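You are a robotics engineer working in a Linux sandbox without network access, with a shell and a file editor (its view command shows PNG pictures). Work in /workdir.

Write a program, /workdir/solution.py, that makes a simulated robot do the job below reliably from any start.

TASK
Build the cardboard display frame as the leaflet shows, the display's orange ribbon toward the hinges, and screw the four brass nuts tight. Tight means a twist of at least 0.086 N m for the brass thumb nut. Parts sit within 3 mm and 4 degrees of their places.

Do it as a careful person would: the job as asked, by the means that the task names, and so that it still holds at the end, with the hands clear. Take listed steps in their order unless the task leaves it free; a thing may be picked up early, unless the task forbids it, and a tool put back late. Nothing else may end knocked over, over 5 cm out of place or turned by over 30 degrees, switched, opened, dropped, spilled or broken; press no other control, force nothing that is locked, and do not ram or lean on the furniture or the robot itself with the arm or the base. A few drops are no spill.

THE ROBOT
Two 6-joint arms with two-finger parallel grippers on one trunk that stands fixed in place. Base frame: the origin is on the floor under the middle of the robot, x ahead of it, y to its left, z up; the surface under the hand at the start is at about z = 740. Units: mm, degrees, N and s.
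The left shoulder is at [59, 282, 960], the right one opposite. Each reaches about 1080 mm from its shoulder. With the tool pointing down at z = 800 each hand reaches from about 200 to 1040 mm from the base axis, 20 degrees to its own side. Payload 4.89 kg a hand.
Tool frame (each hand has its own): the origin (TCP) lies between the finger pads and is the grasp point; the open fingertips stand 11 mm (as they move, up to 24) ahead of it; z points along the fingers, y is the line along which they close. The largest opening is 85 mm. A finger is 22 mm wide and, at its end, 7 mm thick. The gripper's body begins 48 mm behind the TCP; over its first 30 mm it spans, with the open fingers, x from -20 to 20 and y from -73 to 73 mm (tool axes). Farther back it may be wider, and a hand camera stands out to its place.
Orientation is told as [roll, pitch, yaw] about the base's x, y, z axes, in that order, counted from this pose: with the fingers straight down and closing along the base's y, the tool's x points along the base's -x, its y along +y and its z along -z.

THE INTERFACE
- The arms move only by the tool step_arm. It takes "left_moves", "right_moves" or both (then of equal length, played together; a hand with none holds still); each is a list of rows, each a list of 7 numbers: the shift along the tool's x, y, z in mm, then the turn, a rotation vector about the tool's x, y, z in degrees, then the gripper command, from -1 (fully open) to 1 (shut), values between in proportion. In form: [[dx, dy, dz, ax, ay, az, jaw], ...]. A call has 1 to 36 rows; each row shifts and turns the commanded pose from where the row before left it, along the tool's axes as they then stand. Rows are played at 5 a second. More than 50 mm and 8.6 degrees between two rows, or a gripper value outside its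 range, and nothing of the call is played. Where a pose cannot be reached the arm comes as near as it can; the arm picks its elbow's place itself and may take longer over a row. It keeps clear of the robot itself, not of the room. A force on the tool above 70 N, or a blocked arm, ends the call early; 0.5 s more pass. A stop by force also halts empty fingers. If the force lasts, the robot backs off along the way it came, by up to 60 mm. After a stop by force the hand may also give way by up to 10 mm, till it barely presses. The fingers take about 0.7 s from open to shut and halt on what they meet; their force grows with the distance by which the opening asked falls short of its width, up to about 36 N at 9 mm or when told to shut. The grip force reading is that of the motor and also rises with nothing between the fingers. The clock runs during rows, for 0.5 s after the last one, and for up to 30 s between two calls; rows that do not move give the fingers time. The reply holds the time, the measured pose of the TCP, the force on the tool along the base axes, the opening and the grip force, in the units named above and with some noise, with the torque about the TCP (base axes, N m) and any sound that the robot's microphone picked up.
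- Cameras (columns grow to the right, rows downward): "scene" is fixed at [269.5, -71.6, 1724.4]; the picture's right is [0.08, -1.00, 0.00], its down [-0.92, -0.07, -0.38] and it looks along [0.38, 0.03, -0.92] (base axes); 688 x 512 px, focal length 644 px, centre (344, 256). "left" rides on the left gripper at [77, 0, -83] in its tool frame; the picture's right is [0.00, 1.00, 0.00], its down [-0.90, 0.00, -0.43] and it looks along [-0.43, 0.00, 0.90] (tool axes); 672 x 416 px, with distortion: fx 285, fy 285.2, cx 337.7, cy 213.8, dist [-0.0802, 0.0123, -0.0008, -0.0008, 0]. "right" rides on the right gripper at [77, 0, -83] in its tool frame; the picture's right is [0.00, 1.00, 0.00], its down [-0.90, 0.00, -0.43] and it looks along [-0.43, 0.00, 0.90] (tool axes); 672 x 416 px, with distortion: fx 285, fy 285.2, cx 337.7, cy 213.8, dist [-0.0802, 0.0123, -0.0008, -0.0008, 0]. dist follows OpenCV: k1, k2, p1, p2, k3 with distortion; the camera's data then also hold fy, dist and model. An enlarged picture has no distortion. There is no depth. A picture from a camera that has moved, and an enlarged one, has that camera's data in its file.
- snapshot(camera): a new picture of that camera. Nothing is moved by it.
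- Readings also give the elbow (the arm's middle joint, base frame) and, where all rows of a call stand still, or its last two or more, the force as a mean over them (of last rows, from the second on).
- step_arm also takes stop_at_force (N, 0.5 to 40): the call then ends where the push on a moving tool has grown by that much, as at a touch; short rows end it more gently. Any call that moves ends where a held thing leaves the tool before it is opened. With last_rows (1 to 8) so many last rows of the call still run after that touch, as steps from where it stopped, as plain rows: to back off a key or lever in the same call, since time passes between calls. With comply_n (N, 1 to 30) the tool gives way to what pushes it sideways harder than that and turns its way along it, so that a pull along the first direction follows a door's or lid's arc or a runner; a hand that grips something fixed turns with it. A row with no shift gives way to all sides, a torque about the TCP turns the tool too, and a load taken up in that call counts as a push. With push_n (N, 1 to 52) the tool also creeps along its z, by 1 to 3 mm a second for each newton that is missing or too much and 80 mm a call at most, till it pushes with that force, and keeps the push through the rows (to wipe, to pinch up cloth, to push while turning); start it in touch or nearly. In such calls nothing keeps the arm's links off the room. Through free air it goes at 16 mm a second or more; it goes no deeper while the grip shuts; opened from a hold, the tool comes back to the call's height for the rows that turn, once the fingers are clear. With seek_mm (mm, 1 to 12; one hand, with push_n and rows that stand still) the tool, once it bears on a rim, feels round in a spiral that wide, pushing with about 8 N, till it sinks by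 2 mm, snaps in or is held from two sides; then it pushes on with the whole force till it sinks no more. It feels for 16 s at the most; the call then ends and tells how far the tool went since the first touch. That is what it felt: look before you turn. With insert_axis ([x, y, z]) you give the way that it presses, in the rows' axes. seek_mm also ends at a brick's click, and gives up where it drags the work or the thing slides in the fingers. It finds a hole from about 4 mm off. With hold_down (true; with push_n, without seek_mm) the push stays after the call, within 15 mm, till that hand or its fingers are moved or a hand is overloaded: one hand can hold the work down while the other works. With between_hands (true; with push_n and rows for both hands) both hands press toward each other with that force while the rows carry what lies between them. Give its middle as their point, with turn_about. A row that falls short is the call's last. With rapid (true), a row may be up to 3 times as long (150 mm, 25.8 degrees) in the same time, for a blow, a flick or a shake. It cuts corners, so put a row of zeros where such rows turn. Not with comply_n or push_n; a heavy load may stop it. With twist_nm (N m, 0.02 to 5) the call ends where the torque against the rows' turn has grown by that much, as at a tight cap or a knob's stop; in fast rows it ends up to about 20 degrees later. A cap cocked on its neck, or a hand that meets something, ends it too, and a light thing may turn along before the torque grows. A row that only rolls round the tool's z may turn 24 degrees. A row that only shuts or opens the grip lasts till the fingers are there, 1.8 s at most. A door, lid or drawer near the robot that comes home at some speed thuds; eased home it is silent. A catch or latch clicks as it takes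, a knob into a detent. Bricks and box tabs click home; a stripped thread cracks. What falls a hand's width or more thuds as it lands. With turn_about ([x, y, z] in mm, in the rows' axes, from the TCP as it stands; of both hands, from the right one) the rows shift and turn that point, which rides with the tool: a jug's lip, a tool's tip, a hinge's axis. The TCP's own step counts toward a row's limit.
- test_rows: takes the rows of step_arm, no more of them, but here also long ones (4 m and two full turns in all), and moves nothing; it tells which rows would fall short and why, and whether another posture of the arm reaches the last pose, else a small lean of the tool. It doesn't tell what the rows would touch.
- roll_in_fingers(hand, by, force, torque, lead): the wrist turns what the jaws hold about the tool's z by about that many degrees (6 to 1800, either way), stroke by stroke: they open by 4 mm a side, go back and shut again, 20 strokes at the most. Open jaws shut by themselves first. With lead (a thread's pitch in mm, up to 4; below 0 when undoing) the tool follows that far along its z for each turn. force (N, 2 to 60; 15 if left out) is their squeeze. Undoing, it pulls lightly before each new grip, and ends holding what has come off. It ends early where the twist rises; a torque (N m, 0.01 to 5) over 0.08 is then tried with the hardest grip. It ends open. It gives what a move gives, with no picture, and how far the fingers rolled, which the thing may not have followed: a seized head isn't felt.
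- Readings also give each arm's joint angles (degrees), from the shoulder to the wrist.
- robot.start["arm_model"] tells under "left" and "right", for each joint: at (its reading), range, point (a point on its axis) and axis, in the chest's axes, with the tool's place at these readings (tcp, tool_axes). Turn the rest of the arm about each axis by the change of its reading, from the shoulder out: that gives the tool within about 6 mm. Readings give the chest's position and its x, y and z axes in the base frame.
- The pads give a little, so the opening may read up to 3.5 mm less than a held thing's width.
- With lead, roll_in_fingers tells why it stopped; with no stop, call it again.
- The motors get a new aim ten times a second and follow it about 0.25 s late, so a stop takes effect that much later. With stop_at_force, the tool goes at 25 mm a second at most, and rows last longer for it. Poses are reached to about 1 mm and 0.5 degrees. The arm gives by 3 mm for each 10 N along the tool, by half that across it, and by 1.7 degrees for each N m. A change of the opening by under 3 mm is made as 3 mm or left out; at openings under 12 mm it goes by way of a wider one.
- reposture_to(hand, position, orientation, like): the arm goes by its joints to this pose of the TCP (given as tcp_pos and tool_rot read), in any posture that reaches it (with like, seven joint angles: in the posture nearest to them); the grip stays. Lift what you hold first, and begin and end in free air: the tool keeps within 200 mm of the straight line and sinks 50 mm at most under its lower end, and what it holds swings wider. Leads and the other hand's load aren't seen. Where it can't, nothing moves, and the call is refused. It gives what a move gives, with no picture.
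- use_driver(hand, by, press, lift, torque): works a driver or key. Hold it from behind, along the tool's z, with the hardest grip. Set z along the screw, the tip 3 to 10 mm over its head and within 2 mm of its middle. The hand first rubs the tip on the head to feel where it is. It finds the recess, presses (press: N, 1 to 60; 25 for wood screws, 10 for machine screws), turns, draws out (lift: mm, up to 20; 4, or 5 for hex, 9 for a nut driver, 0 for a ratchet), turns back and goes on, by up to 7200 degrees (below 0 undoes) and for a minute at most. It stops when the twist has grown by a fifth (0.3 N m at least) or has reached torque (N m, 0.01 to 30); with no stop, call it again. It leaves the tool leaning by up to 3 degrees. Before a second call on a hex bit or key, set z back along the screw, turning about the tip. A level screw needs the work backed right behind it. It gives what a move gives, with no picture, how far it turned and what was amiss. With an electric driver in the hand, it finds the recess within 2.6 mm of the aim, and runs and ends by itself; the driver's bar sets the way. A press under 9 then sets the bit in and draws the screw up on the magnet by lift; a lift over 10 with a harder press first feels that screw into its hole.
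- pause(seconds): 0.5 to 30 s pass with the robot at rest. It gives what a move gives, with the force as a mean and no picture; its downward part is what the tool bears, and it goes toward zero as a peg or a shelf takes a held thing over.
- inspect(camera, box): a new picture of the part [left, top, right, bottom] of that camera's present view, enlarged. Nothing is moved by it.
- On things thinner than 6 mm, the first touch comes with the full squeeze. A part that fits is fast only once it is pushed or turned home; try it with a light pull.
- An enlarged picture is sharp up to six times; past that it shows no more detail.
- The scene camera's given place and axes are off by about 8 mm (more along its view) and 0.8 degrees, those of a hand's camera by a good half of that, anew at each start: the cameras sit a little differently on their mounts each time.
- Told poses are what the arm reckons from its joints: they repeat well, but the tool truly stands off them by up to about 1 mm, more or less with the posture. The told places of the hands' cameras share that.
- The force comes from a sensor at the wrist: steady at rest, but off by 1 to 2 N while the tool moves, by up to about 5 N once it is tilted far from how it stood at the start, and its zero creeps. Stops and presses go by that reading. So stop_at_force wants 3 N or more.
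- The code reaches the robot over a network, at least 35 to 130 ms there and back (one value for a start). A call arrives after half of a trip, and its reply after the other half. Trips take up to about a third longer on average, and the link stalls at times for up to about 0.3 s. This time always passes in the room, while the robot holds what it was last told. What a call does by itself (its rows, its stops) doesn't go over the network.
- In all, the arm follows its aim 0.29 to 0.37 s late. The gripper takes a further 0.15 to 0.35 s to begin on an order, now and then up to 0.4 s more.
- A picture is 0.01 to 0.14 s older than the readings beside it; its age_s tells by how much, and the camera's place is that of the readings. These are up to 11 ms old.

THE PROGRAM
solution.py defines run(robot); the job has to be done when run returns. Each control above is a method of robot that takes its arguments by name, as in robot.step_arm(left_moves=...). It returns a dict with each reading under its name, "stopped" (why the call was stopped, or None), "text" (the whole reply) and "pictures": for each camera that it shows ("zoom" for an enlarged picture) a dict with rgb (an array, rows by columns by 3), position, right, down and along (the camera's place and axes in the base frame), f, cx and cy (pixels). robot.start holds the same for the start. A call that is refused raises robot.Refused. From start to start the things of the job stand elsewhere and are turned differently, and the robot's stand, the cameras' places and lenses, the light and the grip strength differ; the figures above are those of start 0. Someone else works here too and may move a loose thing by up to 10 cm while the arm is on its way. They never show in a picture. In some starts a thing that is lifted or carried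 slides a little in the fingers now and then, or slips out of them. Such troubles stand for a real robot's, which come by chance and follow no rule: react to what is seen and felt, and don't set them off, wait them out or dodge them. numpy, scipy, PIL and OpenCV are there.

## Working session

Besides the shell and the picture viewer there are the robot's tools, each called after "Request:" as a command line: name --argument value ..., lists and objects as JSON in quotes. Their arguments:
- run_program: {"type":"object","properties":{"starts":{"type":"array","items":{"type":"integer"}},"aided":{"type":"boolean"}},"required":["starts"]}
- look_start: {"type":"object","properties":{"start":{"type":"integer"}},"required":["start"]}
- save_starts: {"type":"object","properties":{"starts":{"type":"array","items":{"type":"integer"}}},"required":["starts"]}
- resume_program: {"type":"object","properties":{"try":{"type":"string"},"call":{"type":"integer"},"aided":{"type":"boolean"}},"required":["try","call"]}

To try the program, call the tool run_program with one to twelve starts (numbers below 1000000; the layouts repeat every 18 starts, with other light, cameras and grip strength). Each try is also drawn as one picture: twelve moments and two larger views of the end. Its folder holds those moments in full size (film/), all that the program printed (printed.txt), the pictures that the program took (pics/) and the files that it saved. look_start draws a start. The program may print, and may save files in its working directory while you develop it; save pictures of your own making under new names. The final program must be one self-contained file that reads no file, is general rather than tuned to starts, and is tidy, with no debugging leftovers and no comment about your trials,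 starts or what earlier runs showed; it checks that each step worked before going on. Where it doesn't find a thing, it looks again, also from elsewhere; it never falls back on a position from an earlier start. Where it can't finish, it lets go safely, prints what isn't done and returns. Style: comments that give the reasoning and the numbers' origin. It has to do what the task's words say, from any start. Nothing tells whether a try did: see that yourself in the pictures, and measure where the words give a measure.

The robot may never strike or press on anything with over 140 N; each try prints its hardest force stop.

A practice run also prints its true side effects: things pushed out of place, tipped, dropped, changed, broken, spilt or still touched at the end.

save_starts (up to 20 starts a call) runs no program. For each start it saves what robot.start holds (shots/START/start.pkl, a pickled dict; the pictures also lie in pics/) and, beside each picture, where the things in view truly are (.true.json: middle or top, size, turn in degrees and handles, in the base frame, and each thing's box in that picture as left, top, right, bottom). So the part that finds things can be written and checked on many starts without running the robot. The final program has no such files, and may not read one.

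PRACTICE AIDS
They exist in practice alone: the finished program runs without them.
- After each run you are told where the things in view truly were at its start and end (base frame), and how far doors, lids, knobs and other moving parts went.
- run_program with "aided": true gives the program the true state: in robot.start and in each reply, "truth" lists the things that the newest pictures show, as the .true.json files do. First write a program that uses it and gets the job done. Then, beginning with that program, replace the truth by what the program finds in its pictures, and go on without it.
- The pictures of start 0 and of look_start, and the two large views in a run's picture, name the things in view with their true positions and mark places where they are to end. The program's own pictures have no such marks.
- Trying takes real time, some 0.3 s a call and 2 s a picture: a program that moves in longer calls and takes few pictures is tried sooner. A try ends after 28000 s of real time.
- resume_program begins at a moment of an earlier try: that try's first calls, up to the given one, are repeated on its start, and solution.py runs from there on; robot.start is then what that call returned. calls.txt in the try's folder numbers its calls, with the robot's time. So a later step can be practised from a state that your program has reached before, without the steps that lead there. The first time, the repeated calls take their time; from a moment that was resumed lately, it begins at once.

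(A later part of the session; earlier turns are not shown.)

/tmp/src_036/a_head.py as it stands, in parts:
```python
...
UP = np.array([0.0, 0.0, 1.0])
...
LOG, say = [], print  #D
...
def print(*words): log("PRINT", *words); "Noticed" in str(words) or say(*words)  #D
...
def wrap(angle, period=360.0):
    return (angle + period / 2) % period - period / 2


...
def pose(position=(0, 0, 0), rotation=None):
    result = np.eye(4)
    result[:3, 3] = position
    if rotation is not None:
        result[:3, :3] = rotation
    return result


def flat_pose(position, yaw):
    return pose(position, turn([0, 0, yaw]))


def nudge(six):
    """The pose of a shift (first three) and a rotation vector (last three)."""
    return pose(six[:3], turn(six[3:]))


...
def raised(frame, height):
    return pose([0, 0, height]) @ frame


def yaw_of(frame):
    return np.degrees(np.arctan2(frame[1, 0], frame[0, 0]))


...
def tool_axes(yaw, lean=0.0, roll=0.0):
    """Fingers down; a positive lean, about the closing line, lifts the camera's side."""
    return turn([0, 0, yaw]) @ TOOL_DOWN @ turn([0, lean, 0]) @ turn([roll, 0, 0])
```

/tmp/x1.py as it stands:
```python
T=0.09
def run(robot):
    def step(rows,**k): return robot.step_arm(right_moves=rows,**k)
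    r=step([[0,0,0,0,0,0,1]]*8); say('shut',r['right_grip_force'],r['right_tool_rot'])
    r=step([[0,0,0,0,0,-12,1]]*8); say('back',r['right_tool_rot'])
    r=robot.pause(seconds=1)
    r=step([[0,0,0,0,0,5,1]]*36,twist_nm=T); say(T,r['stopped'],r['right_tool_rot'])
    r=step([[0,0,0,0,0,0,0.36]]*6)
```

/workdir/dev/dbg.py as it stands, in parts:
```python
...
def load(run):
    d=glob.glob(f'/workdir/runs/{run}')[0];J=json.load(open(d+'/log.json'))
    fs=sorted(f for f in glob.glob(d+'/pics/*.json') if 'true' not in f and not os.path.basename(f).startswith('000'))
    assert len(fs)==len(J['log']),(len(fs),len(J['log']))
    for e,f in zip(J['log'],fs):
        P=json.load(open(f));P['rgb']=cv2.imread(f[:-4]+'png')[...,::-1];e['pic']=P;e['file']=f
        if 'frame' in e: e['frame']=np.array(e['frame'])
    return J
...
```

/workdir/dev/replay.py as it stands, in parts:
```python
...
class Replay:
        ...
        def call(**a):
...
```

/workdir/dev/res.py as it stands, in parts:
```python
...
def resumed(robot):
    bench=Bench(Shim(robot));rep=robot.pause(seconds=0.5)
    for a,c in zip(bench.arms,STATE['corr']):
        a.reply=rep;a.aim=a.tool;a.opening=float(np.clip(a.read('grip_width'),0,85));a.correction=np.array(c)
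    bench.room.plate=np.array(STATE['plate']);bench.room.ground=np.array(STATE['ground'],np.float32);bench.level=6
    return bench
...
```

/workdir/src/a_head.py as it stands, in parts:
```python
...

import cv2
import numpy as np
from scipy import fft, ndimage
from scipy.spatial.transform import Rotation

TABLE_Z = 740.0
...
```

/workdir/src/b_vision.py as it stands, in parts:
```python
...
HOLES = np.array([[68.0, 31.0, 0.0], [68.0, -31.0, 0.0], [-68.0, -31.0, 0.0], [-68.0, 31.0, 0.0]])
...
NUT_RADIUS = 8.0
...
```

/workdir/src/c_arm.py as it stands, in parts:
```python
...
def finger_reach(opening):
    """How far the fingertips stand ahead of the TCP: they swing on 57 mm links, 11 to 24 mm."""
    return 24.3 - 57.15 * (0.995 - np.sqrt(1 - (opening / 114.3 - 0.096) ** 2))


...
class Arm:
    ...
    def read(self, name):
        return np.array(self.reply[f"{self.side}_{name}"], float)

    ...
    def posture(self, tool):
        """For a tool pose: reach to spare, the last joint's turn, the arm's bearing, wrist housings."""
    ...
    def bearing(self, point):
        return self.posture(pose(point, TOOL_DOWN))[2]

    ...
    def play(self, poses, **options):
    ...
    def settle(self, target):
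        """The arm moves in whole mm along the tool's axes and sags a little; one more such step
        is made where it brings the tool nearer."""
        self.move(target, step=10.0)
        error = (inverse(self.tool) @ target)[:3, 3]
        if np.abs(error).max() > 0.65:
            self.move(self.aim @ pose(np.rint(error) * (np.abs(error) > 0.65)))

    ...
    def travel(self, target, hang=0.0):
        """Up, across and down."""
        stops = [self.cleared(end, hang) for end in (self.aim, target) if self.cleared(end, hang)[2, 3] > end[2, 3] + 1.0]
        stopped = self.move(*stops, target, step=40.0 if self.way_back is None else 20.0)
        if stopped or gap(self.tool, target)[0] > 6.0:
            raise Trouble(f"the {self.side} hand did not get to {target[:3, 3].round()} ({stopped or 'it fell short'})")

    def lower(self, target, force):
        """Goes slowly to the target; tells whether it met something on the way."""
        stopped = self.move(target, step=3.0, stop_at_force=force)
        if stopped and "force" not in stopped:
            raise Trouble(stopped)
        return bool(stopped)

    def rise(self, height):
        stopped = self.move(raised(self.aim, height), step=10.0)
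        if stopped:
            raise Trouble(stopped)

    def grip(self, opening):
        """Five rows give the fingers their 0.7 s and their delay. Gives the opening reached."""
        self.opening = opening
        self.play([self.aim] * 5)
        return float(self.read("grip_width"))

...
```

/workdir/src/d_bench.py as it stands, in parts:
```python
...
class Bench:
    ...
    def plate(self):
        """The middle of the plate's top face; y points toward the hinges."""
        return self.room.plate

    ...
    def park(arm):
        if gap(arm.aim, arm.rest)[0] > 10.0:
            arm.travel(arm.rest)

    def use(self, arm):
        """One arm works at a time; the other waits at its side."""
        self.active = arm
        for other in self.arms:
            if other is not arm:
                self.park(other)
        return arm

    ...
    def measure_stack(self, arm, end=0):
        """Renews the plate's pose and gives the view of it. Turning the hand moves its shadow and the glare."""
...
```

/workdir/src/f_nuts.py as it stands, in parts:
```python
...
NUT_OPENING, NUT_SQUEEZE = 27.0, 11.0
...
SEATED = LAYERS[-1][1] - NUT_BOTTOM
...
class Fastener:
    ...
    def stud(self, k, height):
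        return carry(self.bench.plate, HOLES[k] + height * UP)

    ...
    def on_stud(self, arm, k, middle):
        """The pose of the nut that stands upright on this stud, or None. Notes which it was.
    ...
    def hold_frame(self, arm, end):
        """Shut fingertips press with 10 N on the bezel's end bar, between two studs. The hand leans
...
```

```bash
cd /workdir && cat dev/res.py dev/build.py; head -30 dev/exp.py; tail -5 runs/048_start516/calls.txt; grep -n "final\|plate" runs/048_start516/log.txt | tail -22 | cut -c1-200
```

```text
"""usage: res.py run [exp.py] -> solution.py that resumes the nut phase of that run; prints the call number"""
import sys,pickle,glob,numpy as np
d=glob.glob(f'/workdir/runs/{sys.argv[1]}')[0]
S=pickle.load(open(d+'/state.pkl','rb'))
def conv(x):
    if isinstance(x,dict): return {k:conv(v) for k,v in x.items() if k not in('rgb','text','truth')}
    if isinstance(x,np.ndarray): return x.tolist()
    if isinstance(x,(list,tuple)): return [conv(v) for v in x]
    if isinstance(x,np.generic): return x.item()
    return x
src=''.join(open(f).read() for f in sorted(glob.glob('/workdir/src/[a-z]_*.py'))).replace('def run(robot):','def full_run(robot):')
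src+='\nSTATE='+repr(conv(S))+'''
class Shim:
    def __init__(s,robot):
        s._r=robot;s.start=dict(STATE['start'])
        s.start['pictures']={c:dict(p,rgb=np.zeros((512,688,3) if c=='scene' else (416,672,3),np.uint8)) for c,p in STATE['pics'].items()}
    def __getattr__(s,k): return getattr(s._r,k)
def resumed(robot):
    bench=Bench(Shim(robot));rep=robot.pause(seconds=0.5)
    for a,c in zip(bench.arms,STATE['corr']):
        a.reply=rep;a.aim=a.tool;a.opening=float(np.clip(a.read('grip_width'),0,85));a.correction=np.array(c)
    bench.room.plate=np.array(STATE['plate']);bench.room.ground=np.array(STATE['ground'],np.float32);bench.level=6
    return bench
def run(robot):
    bench=resumed(robot);f=Fastener(bench);f.fasten_all()
    for arm in bench.arms: bench.attempt(bench.park,arm)
    log("end");print("tight",f.tight)
'''
if len(sys.argv)>2: src+=open(sys.argv[2]).read()
compile(src,'solution.py','exec');open('/workdir/solution.py','w').write(src)
L=[l.split() for l in open(d+'/calls.txt') if l[0].isdigit()]
print(S['t'],[l for l in L if abs(float(l[1])-S['t'])<2])
"""usage: build.py [final]  -> solution.py (final: without the #D lines)"""
import sys,glob
src=''.join(open(f).read() for f in sorted(glob.glob('/workdir/src/[a-z]_*.py')))
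if 'final' in sys.argv: src=''.join(l for l in src.splitlines(True) if not l.rstrip().endswith('#D'))
compile(src,'solution.py','exec')
open('/workdir/solution.py','w').write(src);print(len(src.splitlines()),'lines')
"""usage: exp.py file.py -> solution.py = library (without run) + experiment"""
import sys,glob
src=''.join(open(f).read() for f in sorted(glob.glob('/workdir/src/[a-z]_*.py')))
src=src.replace('def run(robot):','def full_run(robot):')+'\n\n'+open(sys.argv[1]).read()
compile(src,'solution.py','exec');open('/workdir/solution.py','w').write(src)
705 1053.5 s pause
706 1053.5 s inspect
707 1057.5 s step_arm
708 1059.0 s step_arm
709 1063.7 s step_arm
114:359/119 plate left [651.18  10.29 746.8 ] yaw -43.13 tilt 0.00 share 0.85
116:364/128 overview plate [654.9   -0.53 751.91] yaw -43.84 tilt 0.23
120:374/131 plate right [651.44  10.35 747.  ] yaw -43.13 tilt 0.00 share 0.85
134:432/143 plate right [651.26   9.56 746.9 ] yaw -43.45 tilt 0.00 share 0.80
142:466/158 overview plate [654.13  -1.3  752.64] yaw -44.07 tilt 0.19
146:475/161 plate right [651.29   9.53 746.89] yaw -43.45 tilt 0.01 share 0.80
160:530/173 plate right [651.8    9.15 746.88] yaw -43.27 tilt 0.01 share 0.70
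174:583/185 plate right [652.04   9.34 746.63] yaw -44.03 tilt 0.00 share 0.62
188:641/197 plate right [652.84   9.26 746.84] yaw -44.69 tilt 0.00 share 0.64
193:652/200 plate right [652.72   9.16 746.54] yaw -44.71 tilt 0.01 share 0.60
202:733/201    final ['fingers rolled: 17.0', 'strokes: 2', 'stopped: the twist at the wrist rose to the torque asked for']
205:740/204 plate right [652.65   8.75 746.99] yaw -45.20 tilt 0.00 share 0.58
209:744/208 plate right [652.76   8.79 747.07] yaw -45.20 tilt 0.00 share 0.60
218:824/209    final ['fingers rolled: 16.0', 'strokes: 2', 'stopped: the twist at the wrist rose to the torque asked for']
221:831/212 plate right [652.81   8.34 747.17] yaw -45.28 tilt 0.01 share 0.59
225:844/216 plate left [652.6    8.54 746.37] yaw -45.19 tilt 0.00 share 0.56
230:856/219 plate left [653.06   8.02 746.62] yaw -45.16 tilt 0.00 share 0.52
239:944/220    final ['fingers rolled: 36.0', 'strokes: 2', 'stopped: the twist at the wrist rose to the torque asked for']
242:951/223 plate left [653.5    8.22 746.43] yaw -45.09 tilt 0.00 share 0.50
246:956/227 plate left [653.38   8.19 746.74] yaw -45.07 tilt 0.00 share 0.51
255:1043/228    final ['fingers rolled: 36.0', 'strokes: 2', 'stopped: the twist at the wrist rose to the torque asked for']
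258:1051/231 plate left [653.31   8.4  746.88] yaw -44.83 tilt 0.00 share 0.51
```

```bash
cd /workdir && cat > dev/x_audit.py <<'EOF'

def run(robot):
    bench=resumed(robot);f=Fastener(bench)
    bench.room.plate=flat_pose(PLATE_END[:3],PLATE_END[3])
    left,right=bench.arms
    right_end = 1 if bench.plate[1, 0] < 0 else -1
    for worker, holder, end in ((right, left, right_end), (left, right, -right_end)):
        bench.measure_stack(bench.use(worker), end)
        f.hold_frame(holder, -end)
        for k in range(4):
            if HOLES[k,0]*end<0: continue
            arm=worker
            bench.measure_stack(arm,end)
            nut=f.on_stud(arm,k,f.stud(k,SEATED+1.5))
            point=nut[:3, 3] + (finger_reach(2 * NUT_RADIUS) - 3.5) * UP
            tool=pose(point, tool_axes(arm.bearing(point) + 60.0))
            arm.opening=NUT_OPENING
            arm.travel(raised(tool,15.0)); arm.lower(tool,4.0); arm.settle(tool)
            arm.call("pause",seconds=1.0); zero=arm.read("wrist_torque")[2]
            arm.grip(0.0); arm.call("pause",seconds=1.0)
            out=[round(float(arm.read("wrist_torque")[2]-zero),3)]
            y0=yaw_of(arm.tool)
            for i in range(14):
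                arm.play([arm.aim@nudge([0,0,0,0,0,0.6])]); arm.call("pause",seconds=0.6)
                out.append(round(float(arm.read("wrist_torque")[2]-zero),3))
                if abs(out[-1])>=0.10: break
            say("nut",k,nut[:2,3].round(),"turned %.1f"%wrap(yaw_of(arm.tool)-y0),out)
            arm.grip(NUT_OPENING); arm.rise(25.0)
        bench.park(worker); holder.rise(30.0)
    for arm in bench.arms: bench.park(arm)
PLATE_END=[653.31,8.4,746.88,-44.83]
EOF
python dev/res.py 048_start516 dev/x_audit.py
```

```text
359.4 [['305', '358.3', 's', 'step_arm'], ['306', '359.4', 's', 'pause'], ['307', '359.5', 's', 'inspect'], ['308', '359.8', 's', 'inspect'], ['309', '359.9', 's', 'inspect'], ['310', '360.4', 's', 'inspect'], ['311', '360.4', 's', 'inspect']]
```

Request:
resume_program --try "048_start516" --call 709

```text
start 516: the program crashed; ended at 1077 s after 16 calls; force stops 0; side effects: none; picture: runs/049_start516/film.png
truly, at the start (base frame, mm): oak back plate middle [656.0, 16.0, 756.0], turned -43.0 degrees; brown spacer sheet middle [474.0, 84.0, 754.0], turned -43.0 degrees; brown spacer sheet middle [873.0, 0.0, 754.0], turned -41.0 degrees; white frame sheet middle [803.0, -85.0, 754.0], turned -42.0 degrees; white frame sheet middle [551.0, 162.0, 754.0], turned -44.0 degrees; green bezel sheet middle [668.0, 215.0, 753.0], turned -36.0 degrees; display panel middle [735.0, 140.0, 747.0], turned -41.0 degrees; brass thumb nut middle [683.0, -210.0, 746.0], turned -168.0 degrees; brass thumb nut middle [764.0, -193.0, 746.0], turned 86.0 degrees; brass thumb nut middle [522.0, -117.0, 746.0], turned -45.0 degrees; brass thumb nut middle [661.0, -138.0, 746.0], turned 111.0 degrees; frame leaflet middle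 [909.0, 242.0, 873.0], turned -46.0 degrees; sheet rest middle [551.0, 162.0, 746.0], turned -45.0 degrees; mailer left front ear middle [869.0, -390.0, 741.0], turned to -0.0 degrees (shut 90.0, open 0.0); mailer left inner wall middle [874.0, -273.0, 741.0], turned to 0.0 degrees (shut 90.0, open 0.0); mailer left wall top middle [898.0, -297.0, 741.0], turned to 0.0 degrees (shut 90.0, open 0.0)
truly, at the end (base frame, mm): oak back plate middle [658.0, 14.0, 756.0], turned -45.0 degrees; brown spacer sheet middle [653.0, 8.0, 752.0], turned -45.0 degrees; brown spacer sheet middle [653.0, 9.0, 749.0], turned -45.0 degrees; white frame sheet middle [653.0, 8.0, 759.0], turned -45.0 degrees; white frame sheet middle [653.0, 8.0, 756.0], turned -45.0 degrees; green bezel sheet middle [653.0, 9.0, 763.0], turned -45.0 degrees; display panel middle [654.0, 8.0, 754.0], turned -45.0 degrees; brass thumb nut middle [626.0, 78.0, 771.0], turned 17.0 degrees; brass thumb nut middle [723.0, -17.0, 771.0], turned -167.0 degrees; brass thumb nut middle [679.0, -61.0, 771.0], turned 10.0 degrees; brass thumb nut middle [583.0, 35.0, 771.0], turned -138.0 degrees; peg strip middle [587.0, -42.0, 747.0], turned -45.0 degrees; sheet rest middle [838.0, -43.0, 746.0], turned -40.0 degrees; sheet rest middle [551.0, 162.0, 746.0], turned -45.0 degrees; computer box middle [938.0, -174.0, 748.0], turned -42.0 degrees; mailer left inner wall middle [874.0, -273.0, 741.0], turned to 0.0 degrees (shut 90.0, open 0.0)
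truly, parts that move: mailer left front ear turns from 90 (shut) to 0 (open) degrees: -0 at the start, -0 to -0 on the way, -0 at the end; mailer left inner wall turns from 90 (shut) to 0 (open) degrees: 0 at the start, 0 to 0 on the way, 0 at the end; mailer left wall top turns from 90 (shut) to 0 (open) degrees: 0 at the start, 0 to 0 on the way, 0 at the end; mailer left outer wall turns from 90 (shut) to 0 (open) degrees: -0 at the start, -0 to -0 on the way, -0 at the end; mailer front wall turns from 90 (shut) to 0 (open) degrees: 0 at the start, 0 to 0 on the way, 0 at the end
  return _methods._mean(a, axis=axis, dtype=dtype,
  ret = um.true_divide(
solution.py:208: RuntimeWarning: invalid value encountered in divide
  return ndimage.gaussian_filter(field / (np.abs(field) + 0.035 ** 2), 0.7).astype(np.complex64)
Traceback (most recent call last):
  File "solution.py", line 1844, in run
    bench.measure_stack(bench.use(worker), end)
    ~~~~~~~~~~~~~~~~~~~^^^^^^^^^^^^^^^^^^^^^^^^
  File "solution.py", line 1149, in measure_stack
    raise Trouble("the stack does not show where and as it should")
<run_path>.Trouble: the stack does not show where and as it should
```

```bash
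cd /workdir && python - <<'EOF'
s=open('dev/res.py').read()
s=s.replace("src+='\\nSTATE='","import cv2\nG={};exec(src,G)\nS['gains']={c:G['colour_gains']({'rgb':cv2.imread(f'{d}/pics/000_{c}.png')[...,::-1]}) for c in ('left','right')}\nsrc+='\\nSTATE='")
s=s.replace("np.zeros((512,688,3) if c=='scene' else (416,672,3),np.uint8)","np.full((512,688,3) if c=='scene' else (416,672,3),128,np.uint8)")
s=s.replace("a.correction=np.array(c)","a.correction=np.array(c);a.gains=np.array(STATE['gains'][a.side],np.float32)")
open('dev/res.py','w').write(s)
EOF
python dev/res.py 048_start516 dev/x_audit.py
```

```text
359.4 [['305', '358.3', 's', 'step_arm'], ['306', '359.4', 's', 'pause'], ['307', '359.5', 's', 'inspect'], ['308', '359.8', 's', 'inspect'], ['309', '359.9', 's', 'inspect'], ['310', '360.4', 's', 'inspect'], ['311', '360.4', 's', 'inspect']]
```

Request:
resume_program --try "048_start516" --call 709

```text
start 516: the program ran to its end; ended at 1302 s after 199 calls; force stops 0; side effects: none; picture: runs/050_start516/film.png
truly, at the start (base frame, mm): oak back plate middle [656.0, 16.0, 756.0], turned -43.0 degrees; brown spacer sheet middle [474.0, 84.0, 754.0], turned -43.0 degrees; brown spacer sheet middle [873.0, 0.0, 754.0], turned -41.0 degrees; white frame sheet middle [803.0, -85.0, 754.0], turned -42.0 degrees; white frame sheet middle [551.0, 162.0, 754.0], turned -44.0 degrees; green bezel sheet middle [668.0, 215.0, 753.0], turned -36.0 degrees; display panel middle [735.0, 140.0, 747.0], turned -41.0 degrees; brass thumb nut middle [683.0, -210.0, 746.0], turned -168.0 degrees; brass thumb nut middle [764.0, -193.0, 746.0], turned 86.0 degrees; brass thumb nut middle [522.0, -117.0, 746.0], turned -45.0 degrees; brass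 thumb nut middle [661.0, -138.0, 746.0], turned 111.0 degrees; frame leaflet middle [909.0, 242.0, 873.0], turned -46.0 degrees; sheet rest middle [551.0, 162.0, 746.0], turned -45.0 degrees; mailer left front ear middle [869.0, -390.0, 741.0], turned to -0.0 degrees (shut 90.0, open 0.0); mailer left inner wall middle [874.0, -273.0, 741.0], turned to 0.0 degrees (shut 90.0, open 0.0); mailer left wall top middle [898.0, -297.0, 741.0], turned to 0.0 degrees (shut 90.0, open 0.0)
truly, at the end (base frame, mm): oak back plate middle [659.0, 14.0, 756.0], turned -45.0 degrees; brown spacer sheet middle [654.0, 8.0, 752.0], turned -45.0 degrees; brown spacer sheet middle [654.0, 8.0, 749.0], turned -45.0 degrees; white frame sheet middle [654.0, 8.0, 759.0], turned -45.0 degrees; white frame sheet middle [654.0, 8.0, 756.0], turned -45.0 degrees; green bezel sheet middle [654.0, 8.0, 763.0], turned -45.0 degrees; display panel middle [655.0, 8.0, 754.0], turned -45.0 degrees; brass thumb nut middle [628.0, 79.0, 771.0], turned 13.0 degrees; brass thumb nut middle [724.0, -18.0, 771.0], turned -176.0 degrees; brass thumb nut middle [680.0, -62.0, 771.0], turned 1.0 degrees; brass thumb nut middle [584.0, 35.0, 771.0], turned -142.0 degrees; sheet rest middle [551.0, 162.0, 746.0], turned -45.0 degrees
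truly, parts that move: mailer left front ear turns from 90 (shut) to 0 (open) degrees: -0 at the start, -0 to -0 on the way, -0 at the end; mailer left inner wall turns from 90 (shut) to 0 (open) degrees: 0 at the start, 0 to 0 on the way, 0 at the end; mailer left wall top turns from 90 (shut) to 0 (open) degrees: 0 at the start, 0 to 0 on the way, 0 at the end
nut 0 [723. -18.] turned -8.3 [0.03, 0.04, 0.04, 0.04, 0.04, 0.04, 0.03, 0.04, 0.05, 0.04, 0.03, 0.05, 0.06, 0.05, 0.02]
nut 1 [679. -62.] turned -8.1 [0.02, 0.03, 0.03, 0.04, 0.02, 0.02, 0.05, 0.04, 0.03, 0.04, 0.05, 0.05, 0.04, 0.04, 0.02]
nut 2 [583.  34.] turned -8.3 [0.01, 0.06, 0.03, 0.04, 0.05, 0.04, 0.06, 0.06, 0.05, 0.05, 0.05, 0.05, 0.04, 0.04, 0.03]
nut 3 [628.  78.] turned -8.0 [-0.01, 0.05, 0.04, 0.04, 0.04, 0.02, 0.04, 0.04, 0.05, 0.05, 0.04, 0.04, 0.05, 0.03, 0.03]
```

```bash
cd /workdir && sed -i 's/for i in range(14):/for i in range(40):/; s/nudge(\[0,0,0,0,0,0.6\])\]); arm.call("pause",seconds=0.6)/nudge([0,0,0,0,0,3.0])]); moving=float(arm.read("wrist_torque")[2]-zero); arm.call("pause",seconds=1.0); mv.append(round(moving,2))/; s/>=0.10: break/>=0.15: break/; s/y0=yaw_of(arm.tool)/y0=yaw_of(arm.tool);mv=[]/; s/,out)$/,out,"moving",mv,arm.read("grip_force"),arm.read("wrist_force"))/' dev/x_audit.py && cat dev/x_audit.py | sed -n 18,32p && python dev/res.py 048_start516 dev/x_audit.py; grep -n "stroke\|final\|stop" runs/048_start516/log.txt | tail -48 | cut -c1-170
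```

```text
            arm.travel(raised(tool,15.0)); arm.lower(tool,4.0); arm.settle(tool)
            arm.call("pause",seconds=1.0); zero=arm.read("wrist_torque")[2]
            arm.grip(0.0); arm.call("pause",seconds=1.0)
            out=[round(float(arm.read("wrist_torque")[2]-zero),3)]
            y0=yaw_of(arm.tool);mv=[]
            for i in range(40):
                arm.play([arm.aim@nudge([0,0,0,0,0,3.0])]); moving=float(arm.read("wrist_torque")[2]-zero); arm.call("pause",seconds=1.0); mv.append(round(moving,2))
                out.append(round(float(arm.read("wrist_torque")[2]-zero),3))
                if abs(out[-1])>=0.15: break
            say("nut",k,nut[:2,3].round(),"turned %.1f"%wrap(yaw_of(arm.tool)-y0),out,"moving",mv,arm.read("grip_force"),arm.read("wrist_force"))
            arm.grip(NUT_OPENING); arm.rise(25.0)
        bench.park(worker); holder.rise(30.0)
    for arm in bench.arms: bench.park(arm)
PLATE_END=[653.31,8.4,746.88,-44.83]
359.4 [['305', '358.3', 's', 'step_arm'], ['306', '359.4', 's', 'pause'], ['307', '359.5', 's', 'inspect'], ['308', '359.8', 's', 'inspect'], ['309', '359.9', 's', 'inspect'], ['310', '360.4', 's', 'inspect'], ['311', '360.4', 's', 'inspect']]
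127:406/139    stop right 407.2 stopped in row 4 (right hand): the force on the tool changed by as much as was asked; the commanded pose now l [-0.6  0.5  1.5]
129:412/139    stroke 0 [622.2  80.  796.1] [-1.3 -0.7  3. ] [ 0.05 -0.13  0.02] 15.6
130:423/139    stroke 1 [623.4  79.8 795.3] [ 0.1 -0.3  0.2] [-0.03 -0.05  0.02] 16.1
139:454/149    stop right 455.5 stopped in row 6 (right hand): the held thing left the tool; the commanded pose is now the measured one [0.6 0.3 1.7]
140:456/149 PRINT Noticed: the right hand did not get to [581.  34. 823.] (stopped in row 6 (right hand): the held thing left the tool; the commanded pose is now the meas
153:503/169    stop right 504.8 stopped in row 4 (right hand): the force on the tool changed by as much as was asked; the commanded pose now l [0.2 0.2 0.2]
155:509/169    stroke 0 [581.5  34.8 796. ] [0.8 0.1 3.4] [-0.02  0.1   0.01] 15.6
156:520/169    stroke 1 [581.2  33.9 795.8] [ 0.1 -0.8 -0.3] [ 0.11 -0.03  0.02] 16.1
167:556/181    stop right 558.1 stopped in row 4 (right hand): the force on the tool changed by as much as was asked; the commanded pose now l [-0.4 -0.7  1.3]
169:562/181    stroke 0 [722.5 -14.1 796.2] [-1.9 -1.4  3.2] [0.1  0.   0.01] 15.6
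170:573/181    stroke 1 [723.6 -13.9 795.7] [ 0.3 -0.6  0.3] [-0.03 -0.04  0.02] 16.1
181:610/193    stop right 611.9 stopped in row 4 (right hand): the force on the tool changed by as much as was asked; the commanded pose now l [-0.5 -0.3  0.3]
183:615/193    stroke 0 [679.2 -59.6 796.7] [ 0.4 -0.2  2.9] [-0.05  0.05  0.01] 15.6
184:627/193    stroke 1 [679.3 -59.9 796. ] [0.3 0.3 2.9] [-0.13  0.01  0.03] 16.1
189:645/197    stop left 648.0 stopped in row 12 (left hand): the force on the tool changed by as much as was asked; the commanded pose now l [ 1.2 -0.4  1.3]
195:667/201    stroke 0 [721.9 -17.2 795.3] [ 0.6 -0.6  2.8] [ 0.09 -0.04  0.03] 16.1
196:678/201    stroke 1 [722.6 -16.7 794.7] [ 1.2 -0.6  2.2] [ 0.09 -0.02  0.01] 15.6
197:689/201    stroke 2 [722.1 -17.3 794.1] [-0.2  0.1  2.4] [ 0.   -0.12  0.  ] 16.1
198:701/201    stroke 3 [721.8 -17.3 793. ] [-0.4 -2.5  3.4] [ 0.06 -0.02  0.02] 15.6
199:708/201    stop right 711.6 stopped in row 14 (right hand): the torque grew by the amount asked; the commanded pose is now the measured on [ 0.4 -0.9  0.1]
200:712/201    stroke 4 [721.9 -17.1 791.9] [ 0.4 -0.9  0.1] [ 0.09 -0.06 -0.05] 15.6
201:719/201    stop right 732.9 the twist at the wrist rose to the torque asked for [-0.1 -0.3  0.4]
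202:733/201    final ['fingers rolled: 17.0', 'strokes: 2', 'stopped: the twist at the wrist rose to the torque asked for']
211:758/209    stroke 0 [678.3 -61.2 795.2] [-0.3 -0.4  0.3] [ 0.06 -0.07  0.01] 15.6
212:769/209    stroke 1 [677.9 -61.5 795. ] [-0.6 -0.1  0.3] [ 0.03 -0.12  0.02] 15.6
213:780/209    stroke 2 [678.3 -61.3 795.2] [ 0.2 -0.2  2.6] [0.   0.01 0.01] 16.1
214:791/209    stroke 3 [678.4 -61.3 794.2] [0.6 1.2 0.4] [-0.04  0.13  0.02] 15.6
215:799/209    stop right 802.7 stopped in row 14 (right hand): the torque grew by the amount asked; the commanded pose is now the measured on [ 0.1 -0.6  0.5]
216:803/209    stroke 4 [678.1 -61.7 794. ] [ 0.1 -0.6  0.5] [ 0.12 -0.06 -0.05] 15.6
217:810/209    stop right 824.1 the twist at the wrist rose to the torque asked for [-0.8  0.   0.3]
218:824/209    final ['fingers rolled: 16.0', 'strokes: 2', 'stopped: the twist at the wrist rose to the torque asked for']
226:849/216    stop right 852.2 stopped in row 13 (right hand): the force on the tool changed by as much as was asked; the commanded pose now  [-1.   0.  -0.1]
232:874/220    stroke 0 [583.7  33.8 793.3] [2.2 0.6 0.4] [-0.06  0.07  0.04] 15.6
233:887/220    stroke 1 [583.5  33.9 792.8] [0.7 0.2 2.3] [0.01 0.03 0.01] 16.1
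234:899/220    stroke 2 [583.6  34.  792.5] [1.5 2.1 2. ] [0.07 0.1  0.02] 15.6
235:910/220    stroke 3 [583.3  33.8 791.2] [1.  2.4 2.1] [0.04 0.   0.04] 16.1
236:918/220    stop left 921.3 stopped in row 14 (left hand): the torque grew by the amount asked; the commanded pose is now the measured one [-0.4  0.   0.6]
237:921/220    stroke 4 [583.1  34.2 790.4] [-0.4  0.   0.6] [-0.01 -0.04 -0.04] 16.1
238:928/220    stop left 944.0 the twist at the wrist rose to the torque asked for [ 0.4 -0.1  0.6]
239:944/220    final ['fingers rolled: 36.0', 'strokes: 2', 'stopped: the twist at the wrist rose to the torque asked for']
248:975/228    stroke 0 [627.5  78.8 795.5] [ 0.8 -0.1  3.2] [ 0.07 -0.03  0.04] 15.6
249:987/228    stroke 1 [626.8  78.5 794. ] [ 1.  -0.1  3.5] [ 0.07 -0.02  0.02] 16.1
250:998/228    stroke 2 [626.   78.4 793.7] [0.7 0.1 3.3] [ 0.04 -0.04  0.03] 15.6
251:1010/228    stroke 3 [625.6  78.1 792.8] [0.8 0.2 2.9] [ 0.03 -0.01  0.03] 16.1
252:1017/228    stop left 1020.8 stopped in row 14 (left hand): the torque grew by the amount asked; the commanded pose is now the measured one [ 0.9 -1.5  0.1]
253:1021/228    stroke 4 [626.7  78.7 792.1] [ 0.9 -1.5  0.1] [ 0.1  -0.11 -0.04] 16.1
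254:1028/228    stop left 1043.2 the twist at the wrist rose to the torque asked for [-0.1  0.   0.5]
255:1043/228    final ['fingers rolled: 36.0', 'strokes: 2', 'stopped: the twist at the wrist rose to the torque asked for']
```

Request:
resume_program --try "048_start516" --call 709

```text
start 516: the program ran to its end; ended at 1581 s after 407 calls; force stops 0; side effects: none; picture: runs/051_start516/film.png
truly, at the start (base frame, mm): oak back plate middle [656.0, 16.0, 756.0], turned -43.0 degrees; brown spacer sheet middle [474.0, 84.0, 754.0], turned -43.0 degrees; brown spacer sheet middle [873.0, 0.0, 754.0], turned -41.0 degrees; white frame sheet middle [803.0, -85.0, 754.0], turned -42.0 degrees; white frame sheet middle [551.0, 162.0, 754.0], turned -44.0 degrees; green bezel sheet middle [668.0, 215.0, 753.0], turned -36.0 degrees; display panel middle [735.0, 140.0, 747.0], turned -41.0 degrees; brass thumb nut middle [683.0, -210.0, 746.0], turned -168.0 degrees; brass thumb nut middle [764.0, -193.0, 746.0], turned 86.0 degrees; brass thumb nut middle [522.0, -117.0, 746.0], turned -45.0 degrees; brass thumb nut middle [661.0, -138.0, 746.0], turned 111.0 degrees; frame leaflet middle [909.0, 242.0, 873.0], turned -46.0 degrees; sheet rest middle [551.0, 162.0, 746.0], turned -45.0 degrees; mailer left front ear middle [869.0, -390.0, 741.0], turned to -0.0 degrees (shut 90.0, open 0.0); mailer left inner wall middle [874.0, -273.0, 741.0], turned to 0.0 degrees (shut 90.0, open 0.0); mailer left wall top middle [898.0, -297.0, 741.0], turned to 0.0 degrees (shut 90.0, open 0.0)
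truly, at the end (base frame, mm): oak back plate middle [658.0, 13.0, 756.0], turned -45.0 degrees; brown spacer sheet middle [653.0, 7.0, 752.0], turned -45.0 degrees; brown spacer sheet middle [653.0, 7.0, 749.0], turned -45.0 degrees; white frame sheet middle [653.0, 7.0, 759.0], turned -45.0 degrees; white frame sheet middle [653.0, 7.0, 756.0], turned -45.0 degrees; green bezel sheet middle [653.0, 7.0, 763.0], turned -45.0 degrees; display panel middle [654.0, 7.0, 754.0], turned -45.0 degrees; brass thumb nut middle [626.0, 77.0, 771.0], turned -32.0 degrees; brass thumb nut middle [723.0, -18.0, 771.0], turned 144.0 degrees; brass thumb nut middle [679.0, -62.0, 771.0], turned -43.0 degrees; brass thumb nut middle [582.0, 33.0, 771.0], turned 176.0 degrees; sheet rest middle [551.0, 162.0, 746.0], turned -45.0 degrees
truly, parts that move: mailer left front ear turns from 90 (shut) to 0 (open) degrees: -0 at the start, -0 to -0 on the way, -0 at the end; mailer left inner wall turns from 90 (shut) to 0 (open) degrees: 0 at the start, 0 to 0 on the way, 0 at the end; mailer left wall top turns from 90 (shut) to 0 (open) degrees: 0 at the start, 0 to 0 on the way, 0 at the end
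nut 0 [723. -18.] turned -119.7 [0.0, 0.05, 0.03, 0.01, 0.04, 0.05, 0.03, 0.04, 0.02, 0.05, 0.02, 0.03, 0.02, 0.01, 0.04, 0.03, -0.04, 0.04, 0.03, 0.05, 0.03, 0.05, 0.01, 0.04, 0.03, 0.05, 0.06, 0.05, 0.04, 0.05, 0.04, 0.04, 0.03, 0.06, 0.04, 0.05, 0.03, 0.03, 0.02, 0.07, 0.09] moving [0.08, 0.06, 0.08, 0.07, 0.08, 0.09, 0.06, 0.07, 0.1, 0.06, 0.09, 0.07, 0.06, 0.07, 0.06, 0.04, 0.06, 0.05, 0.09, 0.08, 0.08, 0.09, 0.09, 0.07, 0.09, 0.08, 0.06, 0.06, 0.07, 0.05, 0.07, 0.09, 0.08, 0.1, 0.1, 0.12, 0.06, 0.09, 0.09, 0.11] 30.4 [-0.5 -0.7  0.7]
nut 1 [680. -62.] turned -120.2 [0.03, 0.05, 0.05, 0.04, 0.04, 0.06, 0.06, 0.04, 0.06, 0.07, 0.06, 0.06, 0.06, 0.06, 0.06, 0.07, 0.07, 0.05, 0.04, 0.06, 0.06, 0.05, -0.03, 0.05, 0.07, 0.06, 0.08, 0.07, 0.02, 0.08, 0.08, 0.06, 0.05, 0.04, 0.11, 0.11, 0.08, 0.07, 0.08, 0.07, 0.08] moving [0.07, 0.09, 0.07, 0.08, 0.1, 0.08, 0.08, 0.1, 0.11, 0.11, 0.1, 0.09, 0.09, 0.09, 0.1, 0.1, 0.07, 0.07, 0.07, 0.08, 0.08, 0.08, 0.09, 0.1, 0.1, 0.13, 0.09, 0.09, 0.1, 0.1, 0.11, 0.09, 0.09, 0.12, 0.13, 0.12, 0.11, 0.12, 0.11, 0.11] 30.4 [-0.3  0.   0.9]
nut 2 [583.  35.] turned -120.0 [0.01, 0.03, 0.04, 0.04, 0.03, 0.03, 0.03, 0.03, 0.04, 0.06, 0.05, 0.05, 0.05, 0.05, 0.05, 0.05, 0.06, 0.05, 0.06, 0.03, 0.05, 0.05, 0.05, 0.06, 0.1, 0.05, 0.06, 0.08, 0.05, 0.06, 0.06, 0.02, 0.04, 0.03, 0.04, 0.03, -0.02, 0.03, 0.07, 0.08, 0.05] moving [0.05, 0.06, 0.07, 0.08, 0.05, 0.06, 0.08, 0.08, 0.08, 0.08, 0.1, 0.08, 0.1, 0.1, 0.08, 0.11, 0.1, 0.08, 0.07, 0.07, 0.07, 0.07, 0.07, 0.09, 0.1, 0.1, 0.11, 0.09, 0.11, 0.1, 0.09, 0.07, 0.05, 0.06, 0.07, 0.05, 0.08, 0.1, 0.1, 0.09] 30.2 [ 0.7  0.7 -0.1]
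nut 3 [626.  77.] turned -119.6 [-0.01, 0.03, 0.05, 0.06, 0.05, 0.05, 0.08, 0.05, 0.06, 0.07, 0.06, 0.05, 0.06, 0.05, 0.09, 0.06, 0.07, 0.07, 0.05, 0.06, 0.05, 0.07, 0.03, 0.06, 0.04, 0.06, 0.07, 0.07, 0.08, 0.05, 0.09, 0.04, 0.07, 0.07, 0.07, 0.07, 0.07, 0.07, 0.07, 0.04, 0.1] moving [0.05, 0.07, 0.08, 0.09, 0.08, 0.13, 0.08, 0.12, 0.1, 0.11, 0.09, 0.07, 0.08, 0.12, 0.11, 0.1, 0.11, 0.09, 0.09, 0.08, 0.09, 0.08, 0.05, 0.06, 0.09, 0.09, 0.09, 0.12, 0.09, 0.12, 0.08, 0.1, 0.1, 0.09, 0.1, 0.08, 0.09, 0.08, 0.07, 0.13] 31.0 [ 0.3  0.5 -0.6]
```

```bash
cd /workdir; ls dev | tr '\n' ' '; f=$(ls shots/4/pics/*right.true.json shots/4/pics/*scene.true.json 2>/dev/null | head -1); python - "$f" <<'EOF'
import json,sys
J=json.load(open(sys.argv[1]))
L=J if isinstance(J,list) else list(J.values())[0]
for t in (L if isinstance(L,list) else [J]):
    if 'nut' in str(t.get('name',t))[:200]: print(t)
EOF
cat > dev/x_audit2.py <<'EOF'

def nut_truth(robot,xy):
    rep=robot.snapshot(camera="right")
    best=None
    for rep in (rep,robot.snapshot(camera="left")):
        for t in rep.get("truth",[]):
            if "nut" in t["name"] and np.linalg.norm(np.array(t["middle"][:2])-xy)<15: best=t
        if best: return best
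def run(robot):
    bench=resumed(robot);f=Fastener(bench)
    bench.room.plate=flat_pose(PLATE_END[:3],PLATE_END[3])
    left,right=bench.arms
    end = 1 if bench.plate[1, 0] < 0 else -1
    arm=right
    bench.measure_stack(bench.use(arm), end)
    f.hold_frame(left, -end)
    for k in range(2):
        bench.measure_stack(arm,end)
        nut=f.on_stud(arm,k,f.stud(k,SEATED+1.5))
        point=nut[:3, 3] + (finger_reach(2 * NUT_RADIUS) - 3.5) * UP
        tool=pose(point, tool_axes(arm.bearing(point) + 30.0))
        arm.opening=NUT_OPENING
        arm.travel(raised(tool,15.0)); arm.lower(tool,4.0); arm.settle(tool)
        arm.call("pause",seconds=1.0); zero=arm.read("wrist_torque")[2]
        t=nut_truth(robot,nut[:2,3]); say(t); a0=t["turn"] if "turn" in t else None
        key=[x for x in t if "turn" in x][0]
        def ang():
            t=nut_truth(robot,nut[:2,3]); return (t[key],t["middle"][2])
        arm.grip(0.0); y0=yaw_of(arm.tool)
        say("nut",k,"gripped",ang())
        if k==1:
            for i in range(6):
                arm.play([arm.aim@nudge([0,0,0,0,0,-2.0*(j+1)]) for j in range(10)])
                say("  undo hand %.1f"%wrap(yaw_of(arm.tool)-y0),ang(),"tz %.2f"%(arm.read("wrist_torque")[2]-zero))
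        for nm in (0.03,0.04,0.05,0.06,0.07,0.08,0.09,0.10,0.11,0.12,0.13,0.14,0.15,0.16):
            for rep in range(8):
                if abs(arm.posture(arm.aim)[1])>150: break
                arm.grip(NUT_OPENING); arm.grip(0.0); arm.call("pause",seconds=1.0); before=arm.read("wrist_torque")[2]-zero
                arm.aim=arm.tool
                st=arm.play([arm.aim@nudge([0,0,0,0,0,1.5*(j+1)]) for j in range(14)],twist_nm=nm)
                say("  nm",nm,"stopped" if st else "free   ","hand %.1f"%wrap(yaw_of(arm.tool)-y0),ang(),"tz %.2f -> %.2f"%(before,arm.read("wrist_torque")[2]-zero))
                if st: break
        arm.grip(NUT_OPENING); arm.rise(25.0)
    bench.park(arm); left.rise(30.0)
PLATE_END=[653.31,8.4,746.88,-44.83]
EOF
python dev/res.py 048_start516 dev/x_audit2.py
```

```text
ba1.py build.py col.py common.py corr.json dbg.py e1.py e10.py e2.py e3.py e4.py e5.py e6.py e7.py e8.py e9.py ed.py exp.py lay.py lf.py lib0.py meas.py mkres.py mont.py names.py nutcases.json nutcases.pkl plans reg.sh replay.py res.py spots.pkl sum.sh t1.py t10.py t11.py t12.py t13.py t14.py t15.py t16.py t2.py t3.py t4.py t5.py t6.py t7.py t8.py t9.py t_scene.py x1.py x_audit.py 359.4 [['305', '358.3', 's', 'step_arm'], ['306', '359.4', 's', 'pause'], ['307', '359.5', 's', 'inspect'], ['308', '359.8', 's', 'inspect'], ['309', '359.9', 's', 'inspect'], ['310', '360.4', 's', 'inspect'], ['311', '360.4', 's', 'inspect']]
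```

```bash
cd /workdir && f=$(find shots -name "*scene.true.json" | head -1); echo $f; python -c "
import json,sys
J=json.load(open('$f'));print(type(J));print(str(J)[:1500])"; cat dev/x1.py | head -60
```

```text
shots/3/pics/000_scene.true.json
<class 'dict'>
{'time_s': 0.0, 'things': [{'name': 'oak back plate', 'centre': [721.0, 32.0, 756.0], 'size': [154.0, 96.0, 32.0], 'yaw': -43.0, 'tilt': 0, 'foot_top_z': [740.0, 772.0], 'box': [306, 257, 425, 348]}, {'name': 'brown spacer sheet', 'centre': [523.0, 85.0, 754.0], 'size': [154.0, 78.0, 4.0], 'yaw': -44.0, 'tilt': 0, 'foot_top_z': [752.0, 756.0], 'box': [205, 360, 332, 459]}, {'name': 'brown spacer sheet', 'centre': [902.0, -60.0, 754.0], 'size': [154.0, 78.0, 4.0], 'yaw': -46.0, 'tilt': 0, 'foot_top_z': [752.0, 756.0], 'box': [410, 177, 526, 255]}, {'name': 'white frame sheet', 'centre': [824.0, -138.0, 754.0], 'size': [154.0, 78.0, 4.0], 'yaw': -47.0, 'tilt': 0, 'foot_top_z': [752.0, 756.0], 'box': [439, 239, 560, 322]}, {'name': 'white frame sheet', 'centre': [601.0, 163.0, 754.0], 'size': [154.0, 78.0, 4.0], 'yaw': -44.0, 'tilt': 0, 'foot_top_z': [752.0, 756.0], 'box': [183, 289, 305, 381]}, {'name': 'green bezel sheet', 'centre': [679.0, 240.0, 754.0], 'size': [154.0, 78.0, 4.0], 'yaw': -45.0, 'tilt': 0, 'foot_top_z': [752.0, 756.0], 'box': [175, 224, 280, 309]}, {'name': 'display panel', 'centre': [797.0, 112.0, 747.0], 'size': [120.0, 48.0, 14.0], 'yaw': -43.0, 'tilt': 0, 'foot_top_z': [740.0, 754.0], 'box': [291, 203, 377, 260]}, {'name': 'brass thumb nut', 'centre': [624.0, -90.0, 746.0], 'size': [16.0, 16.0, 12.0], 'yaw': -107.0, 'tilt': 0, 'foot_top_z': [740.0, 752.0], 'box': [410, 387, 422, 400]}, {'name': 'brass thumb nut', 'centre': [921.0, 59.0, 746.0], 'size': [1
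def run(robot):
    rng=np.random.default_rng(1)
    arms=[Arm(robot,s) for s in ('right','left')]
    for arm in arms: arm.travel(arm.rest)
    for arm in arms:
        def err(T):
            d=inverse(T)@arm.tool; return np.r_[d[:3,3],rotvec_of(d[:3,:3])].round(2)
        E=[]
        for i in range(12):
            T=pose([rng.uniform(450,650),rng.uniform(-200,-60),840],tool_axes(rng.uniform(-120,120)))
            arm.travel(raised(T,10)); arm.move(T,step=10.); a=err(T); t=CLOCK[0]
            arm.settle(T); b=err(T); t=CLOCK[0]-t
            arm.lower(raised(arm.aim,-6),6.); c=err(raised(T,-6))
            arm.lower(raised(arm.aim,-14),6.); d=err(raised(T,-20))
            print(arm.side,a,b[:3],c[:3],d,'%.1f'%t); E.append([a[:2],b[:2],c[:2],d[:2]])
        print('rms',np.sqrt((np.array(E)**2).mean((0,2))).round(2))
        arm.travel(arm.rest)
```

```bash
cd /workdir && python - <<'EOF'
s=open('dev/x_audit2.py').read()
s=s.replace('''        for t in rep.get("truth",[]):
            if "nut" in t["name"] and np.linalg.norm(np.array(t["middle"][:2])-xy)<15: best=t''','''        T=rep.get("truth",[]); T=T["things"] if isinstance(T,dict) else T
        for t in T:
            if "nut" in t["name"] and np.linalg.norm(np.array(t["centre"][:2])-xy)<15: best=t''')
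s=s.replace('''say(t); a0=t["turn"] if "turn" in t else None
        key=[x for x in t if "turn" in x][0]''','''say(t)''')
s=s.replace('return (t[key],t["middle"][2])','return t and t["yaw"]')
open('dev/x_audit2.py','w').write(s)
EOF
python dev/res.py 048_start516 dev/x_audit2.py
```

```text
359.4 [['305', '358.3', 's', 'step_arm'], ['306', '359.4', 's', 'pause'], ['307', '359.5', 's', 'inspect'], ['308', '359.8', 's', 'inspect'], ['309', '359.9', 's', 'inspect'], ['310', '360.4', 's', 'inspect'], ['311', '360.4', 's', 'inspect']]
```

Request:
resume_program --try "048_start516" --call 709 --aided true

```text
start 516: the program ran to its end; ended at 1423 s after 285 calls; force stops 0; side effects: none; picture: runs/052_start516/film.png
truly, at the start (base frame, mm): oak back plate middle [656.0, 16.0, 756.0], turned -43.0 degrees; brown spacer sheet middle [474.0, 84.0, 754.0], turned -43.0 degrees; brown spacer sheet middle [873.0, 0.0, 754.0], turned -41.0 degrees; white frame sheet middle [803.0, -85.0, 754.0], turned -42.0 degrees; white frame sheet middle [551.0, 162.0, 754.0], turned -44.0 degrees; green bezel sheet middle [668.0, 215.0, 753.0], turned -36.0 degrees; display panel middle [735.0, 140.0, 747.0], turned -41.0 degrees; brass thumb nut middle [683.0, -210.0, 746.0], turned -168.0 degrees; brass thumb nut middle [764.0, -193.0, 746.0], turned 86.0 degrees; brass thumb nut middle [522.0, -117.0, 746.0], turned -45.0 degrees; brass thumb nut middle [661.0, -138.0, 746.0], turned 111.0 degrees; frame leaflet middle [909.0, 242.0, 873.0], turned -46.0 degrees; sheet rest middle [551.0, 162.0, 746.0], turned -45.0 degrees; mailer left front ear middle [869.0, -390.0, 741.0], turned to -0.0 degrees (shut 90.0, open 0.0); mailer left inner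 wall middle [874.0, -273.0, 741.0], turned to 0.0 degrees (shut 90.0, open 0.0); mailer left wall top middle [898.0, -297.0, 741.0], turned to 0.0 degrees (shut 90.0, open 0.0)
truly, at the end (base frame, mm): oak back plate middle [657.0, 13.0, 756.0], turned -47.0 degrees; brown spacer sheet middle [652.0, 7.0, 752.0], turned -47.0 degrees; brown spacer sheet middle [652.0, 7.0, 749.0], turned -47.0 degrees; white frame sheet middle [652.0, 7.0, 759.0], turned -47.0 degrees; white frame sheet middle [652.0, 7.0, 756.0], turned -47.0 degrees; green bezel sheet middle [652.0, 7.0, 763.0], turned -47.0 degrees; display panel middle [652.0, 7.0, 754.0], turned -47.0 degrees; brass thumb nut middle [627.0, 78.0, 771.0], turned 15.0 degrees; brass thumb nut middle [721.0, -21.0, 771.0], turned -179.0 degrees; brass thumb nut middle [675.0, -64.0, 771.0], turned 10.0 degrees; brass thumb nut middle [582.0, 35.0, 771.0], turned -140.0 degrees; sheet rest middle [551.0, 162.0, 746.0], turned -45.0 degrees; peg strip middle [587.0, -42.0, 747.0], turned -45.0 degrees; sheet rest middle [838.0, -43.0, 746.0], turned -40.0 degrees; frame leaflet middle [909.0, 242.0, 873.0], turned -46.0 degrees; computer box middle [938.0, -174.0, 748.0], turned -42.0 degrees
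truly, parts that move: mailer left front ear turns from 90 (shut) to 0 (open) degrees: -0 at the start, -0 to -0 on the way, -0 at the end; mailer left inner wall turns from 90 (shut) to 0 (open) degrees: 0 at the start, 0 to 0 on the way, 0 at the end; mailer left wall top turns from 90 (shut) to 0 (open) degrees: 0 at the start, 0 to 0 on the way, 0 at the end
{'name': 'brass thumb nut', 'centre': [723.0, -17.0, 771.0], 'size': [16.0, 16.0, 12.0], 'yaw': -167.0, 'tilt': 0, 'foot_top_z': [765.0, 777.0]}
nut 0 gripped -167.0
  nm 0.03 stopped hand -0.1 -169.0 tz 0.00 -> -0.06
  nm 0.04 stopped hand -0.2 -169.0 tz 0.00 -> -0.04
  nm 0.05 stopped hand -0.3 -170.0 tz 0.02 -> -0.04
  nm 0.06 stopped hand -0.7 -171.0 tz 0.00 -> -0.10
  nm 0.07 stopped hand -0.9 -172.0 tz -0.02 -> -0.06
  nm 0.08 stopped hand -1.1 -173.0 tz 0.00 -> -0.07
  nm 0.09 stopped hand -1.6 -174.0 tz -0.01 -> -0.07
  nm 0.1 stopped hand -1.7 -174.0 tz 0.00 -> -0.07
  nm 0.11 stopped hand -2.1 -174.0 tz 0.00 -> -0.06
  nm 0.12 stopped hand -2.6 -174.0 tz -0.01 -> -0.09
  nm 0.13 stopped hand -2.9 -175.0 tz -0.02 -> -0.06
  nm 0.14 stopped hand -3.4 -176.0 tz -0.01 -> -0.11
  nm 0.15 stopped hand -4.0 -176.0 tz -0.03 -> -0.08
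  nm 0.16 stopped hand -5.1 -177.0 tz -0.02 -> -0.10
{'name': 'brass thumb nut', 'centre': [678.0, -62.0, 771.0], 'size': [16.0, 16.0, 12.0], 'yaw': 10.0, 'tilt': 0, 'foot_top_z': [765.0, 777.0]}
nut 1 gripped 10.0
  undo hand 19.6 26.0 tz -0.05
  undo hand 39.7 46.0 tz -0.02
  undo hand 59.9 66.0 tz -0.01
  undo hand 79.8 86.0 tz -0.01
  undo hand 99.7 106.0 tz -0.02
  undo hand 119.7 126.0 tz 0.00
  nm 0.03 stopped hand 116.4 122.0 tz 0.00 -> 0.01
  nm 0.04 free    hand 95.5 101.0 tz 0.00 -> 0.02
  nm 0.04 free    hand 74.4 80.0 tz -0.01 -> 0.03
  nm 0.04 free    hand 53.6 59.0 tz 0.03 -> 0.01
  nm 0.04 stopped hand 42.3 48.0 tz 0.03 -> -0.03
  nm 0.05 stopped hand 41.3 47.0 tz -0.02 -> -0.01
  nm 0.06 stopped hand 38.7 44.0 tz 0.02 -> -0.02
  nm 0.07 stopped hand 37.2 43.0 tz -0.01 -> -0.04
  nm 0.08 stopped hand 33.2 39.0 tz -0.01 -> -0.03
  nm 0.09 stopped hand 31.9 38.0 tz 0.00 -> -0.01
  nm 0.1 stopped hand 22.9 29.0 tz 0.01 -> -0.02
  nm 0.11 stopped hand 15.7 21.0 tz 0.01 -> -0.04
  nm 0.12 stopped hand 12.1 18.0 tz 0.01 -> -0.02
  nm 0.13 stopped hand 8.1 14.0 tz 0.01 -> -0.03
  nm 0.14 stopped hand 3.8 10.0 tz 0.02 -> -0.02
  nm 0.15 stopped hand 1.8 9.0 tz 0.03 -> 0.00
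  nm 0.16 free    hand -19.2 9.0 tz 0.02 -> 0.04
  nm 0.16 free    hand -40.1 9.0 tz 0.03 -> 0.04
  nm 0.16 free    hand -61.2 10.0 tz 0.01 -> 0.03
  nm 0.16 free    hand -81.8 10.0 tz 0.03 -> 0.03
  nm 0.16 free    hand -102.9 10.0 tz 0.02 -> 0.03
  nm 0.16 stopped hand -111.1 10.0 tz 0.02 -> 0.03
```

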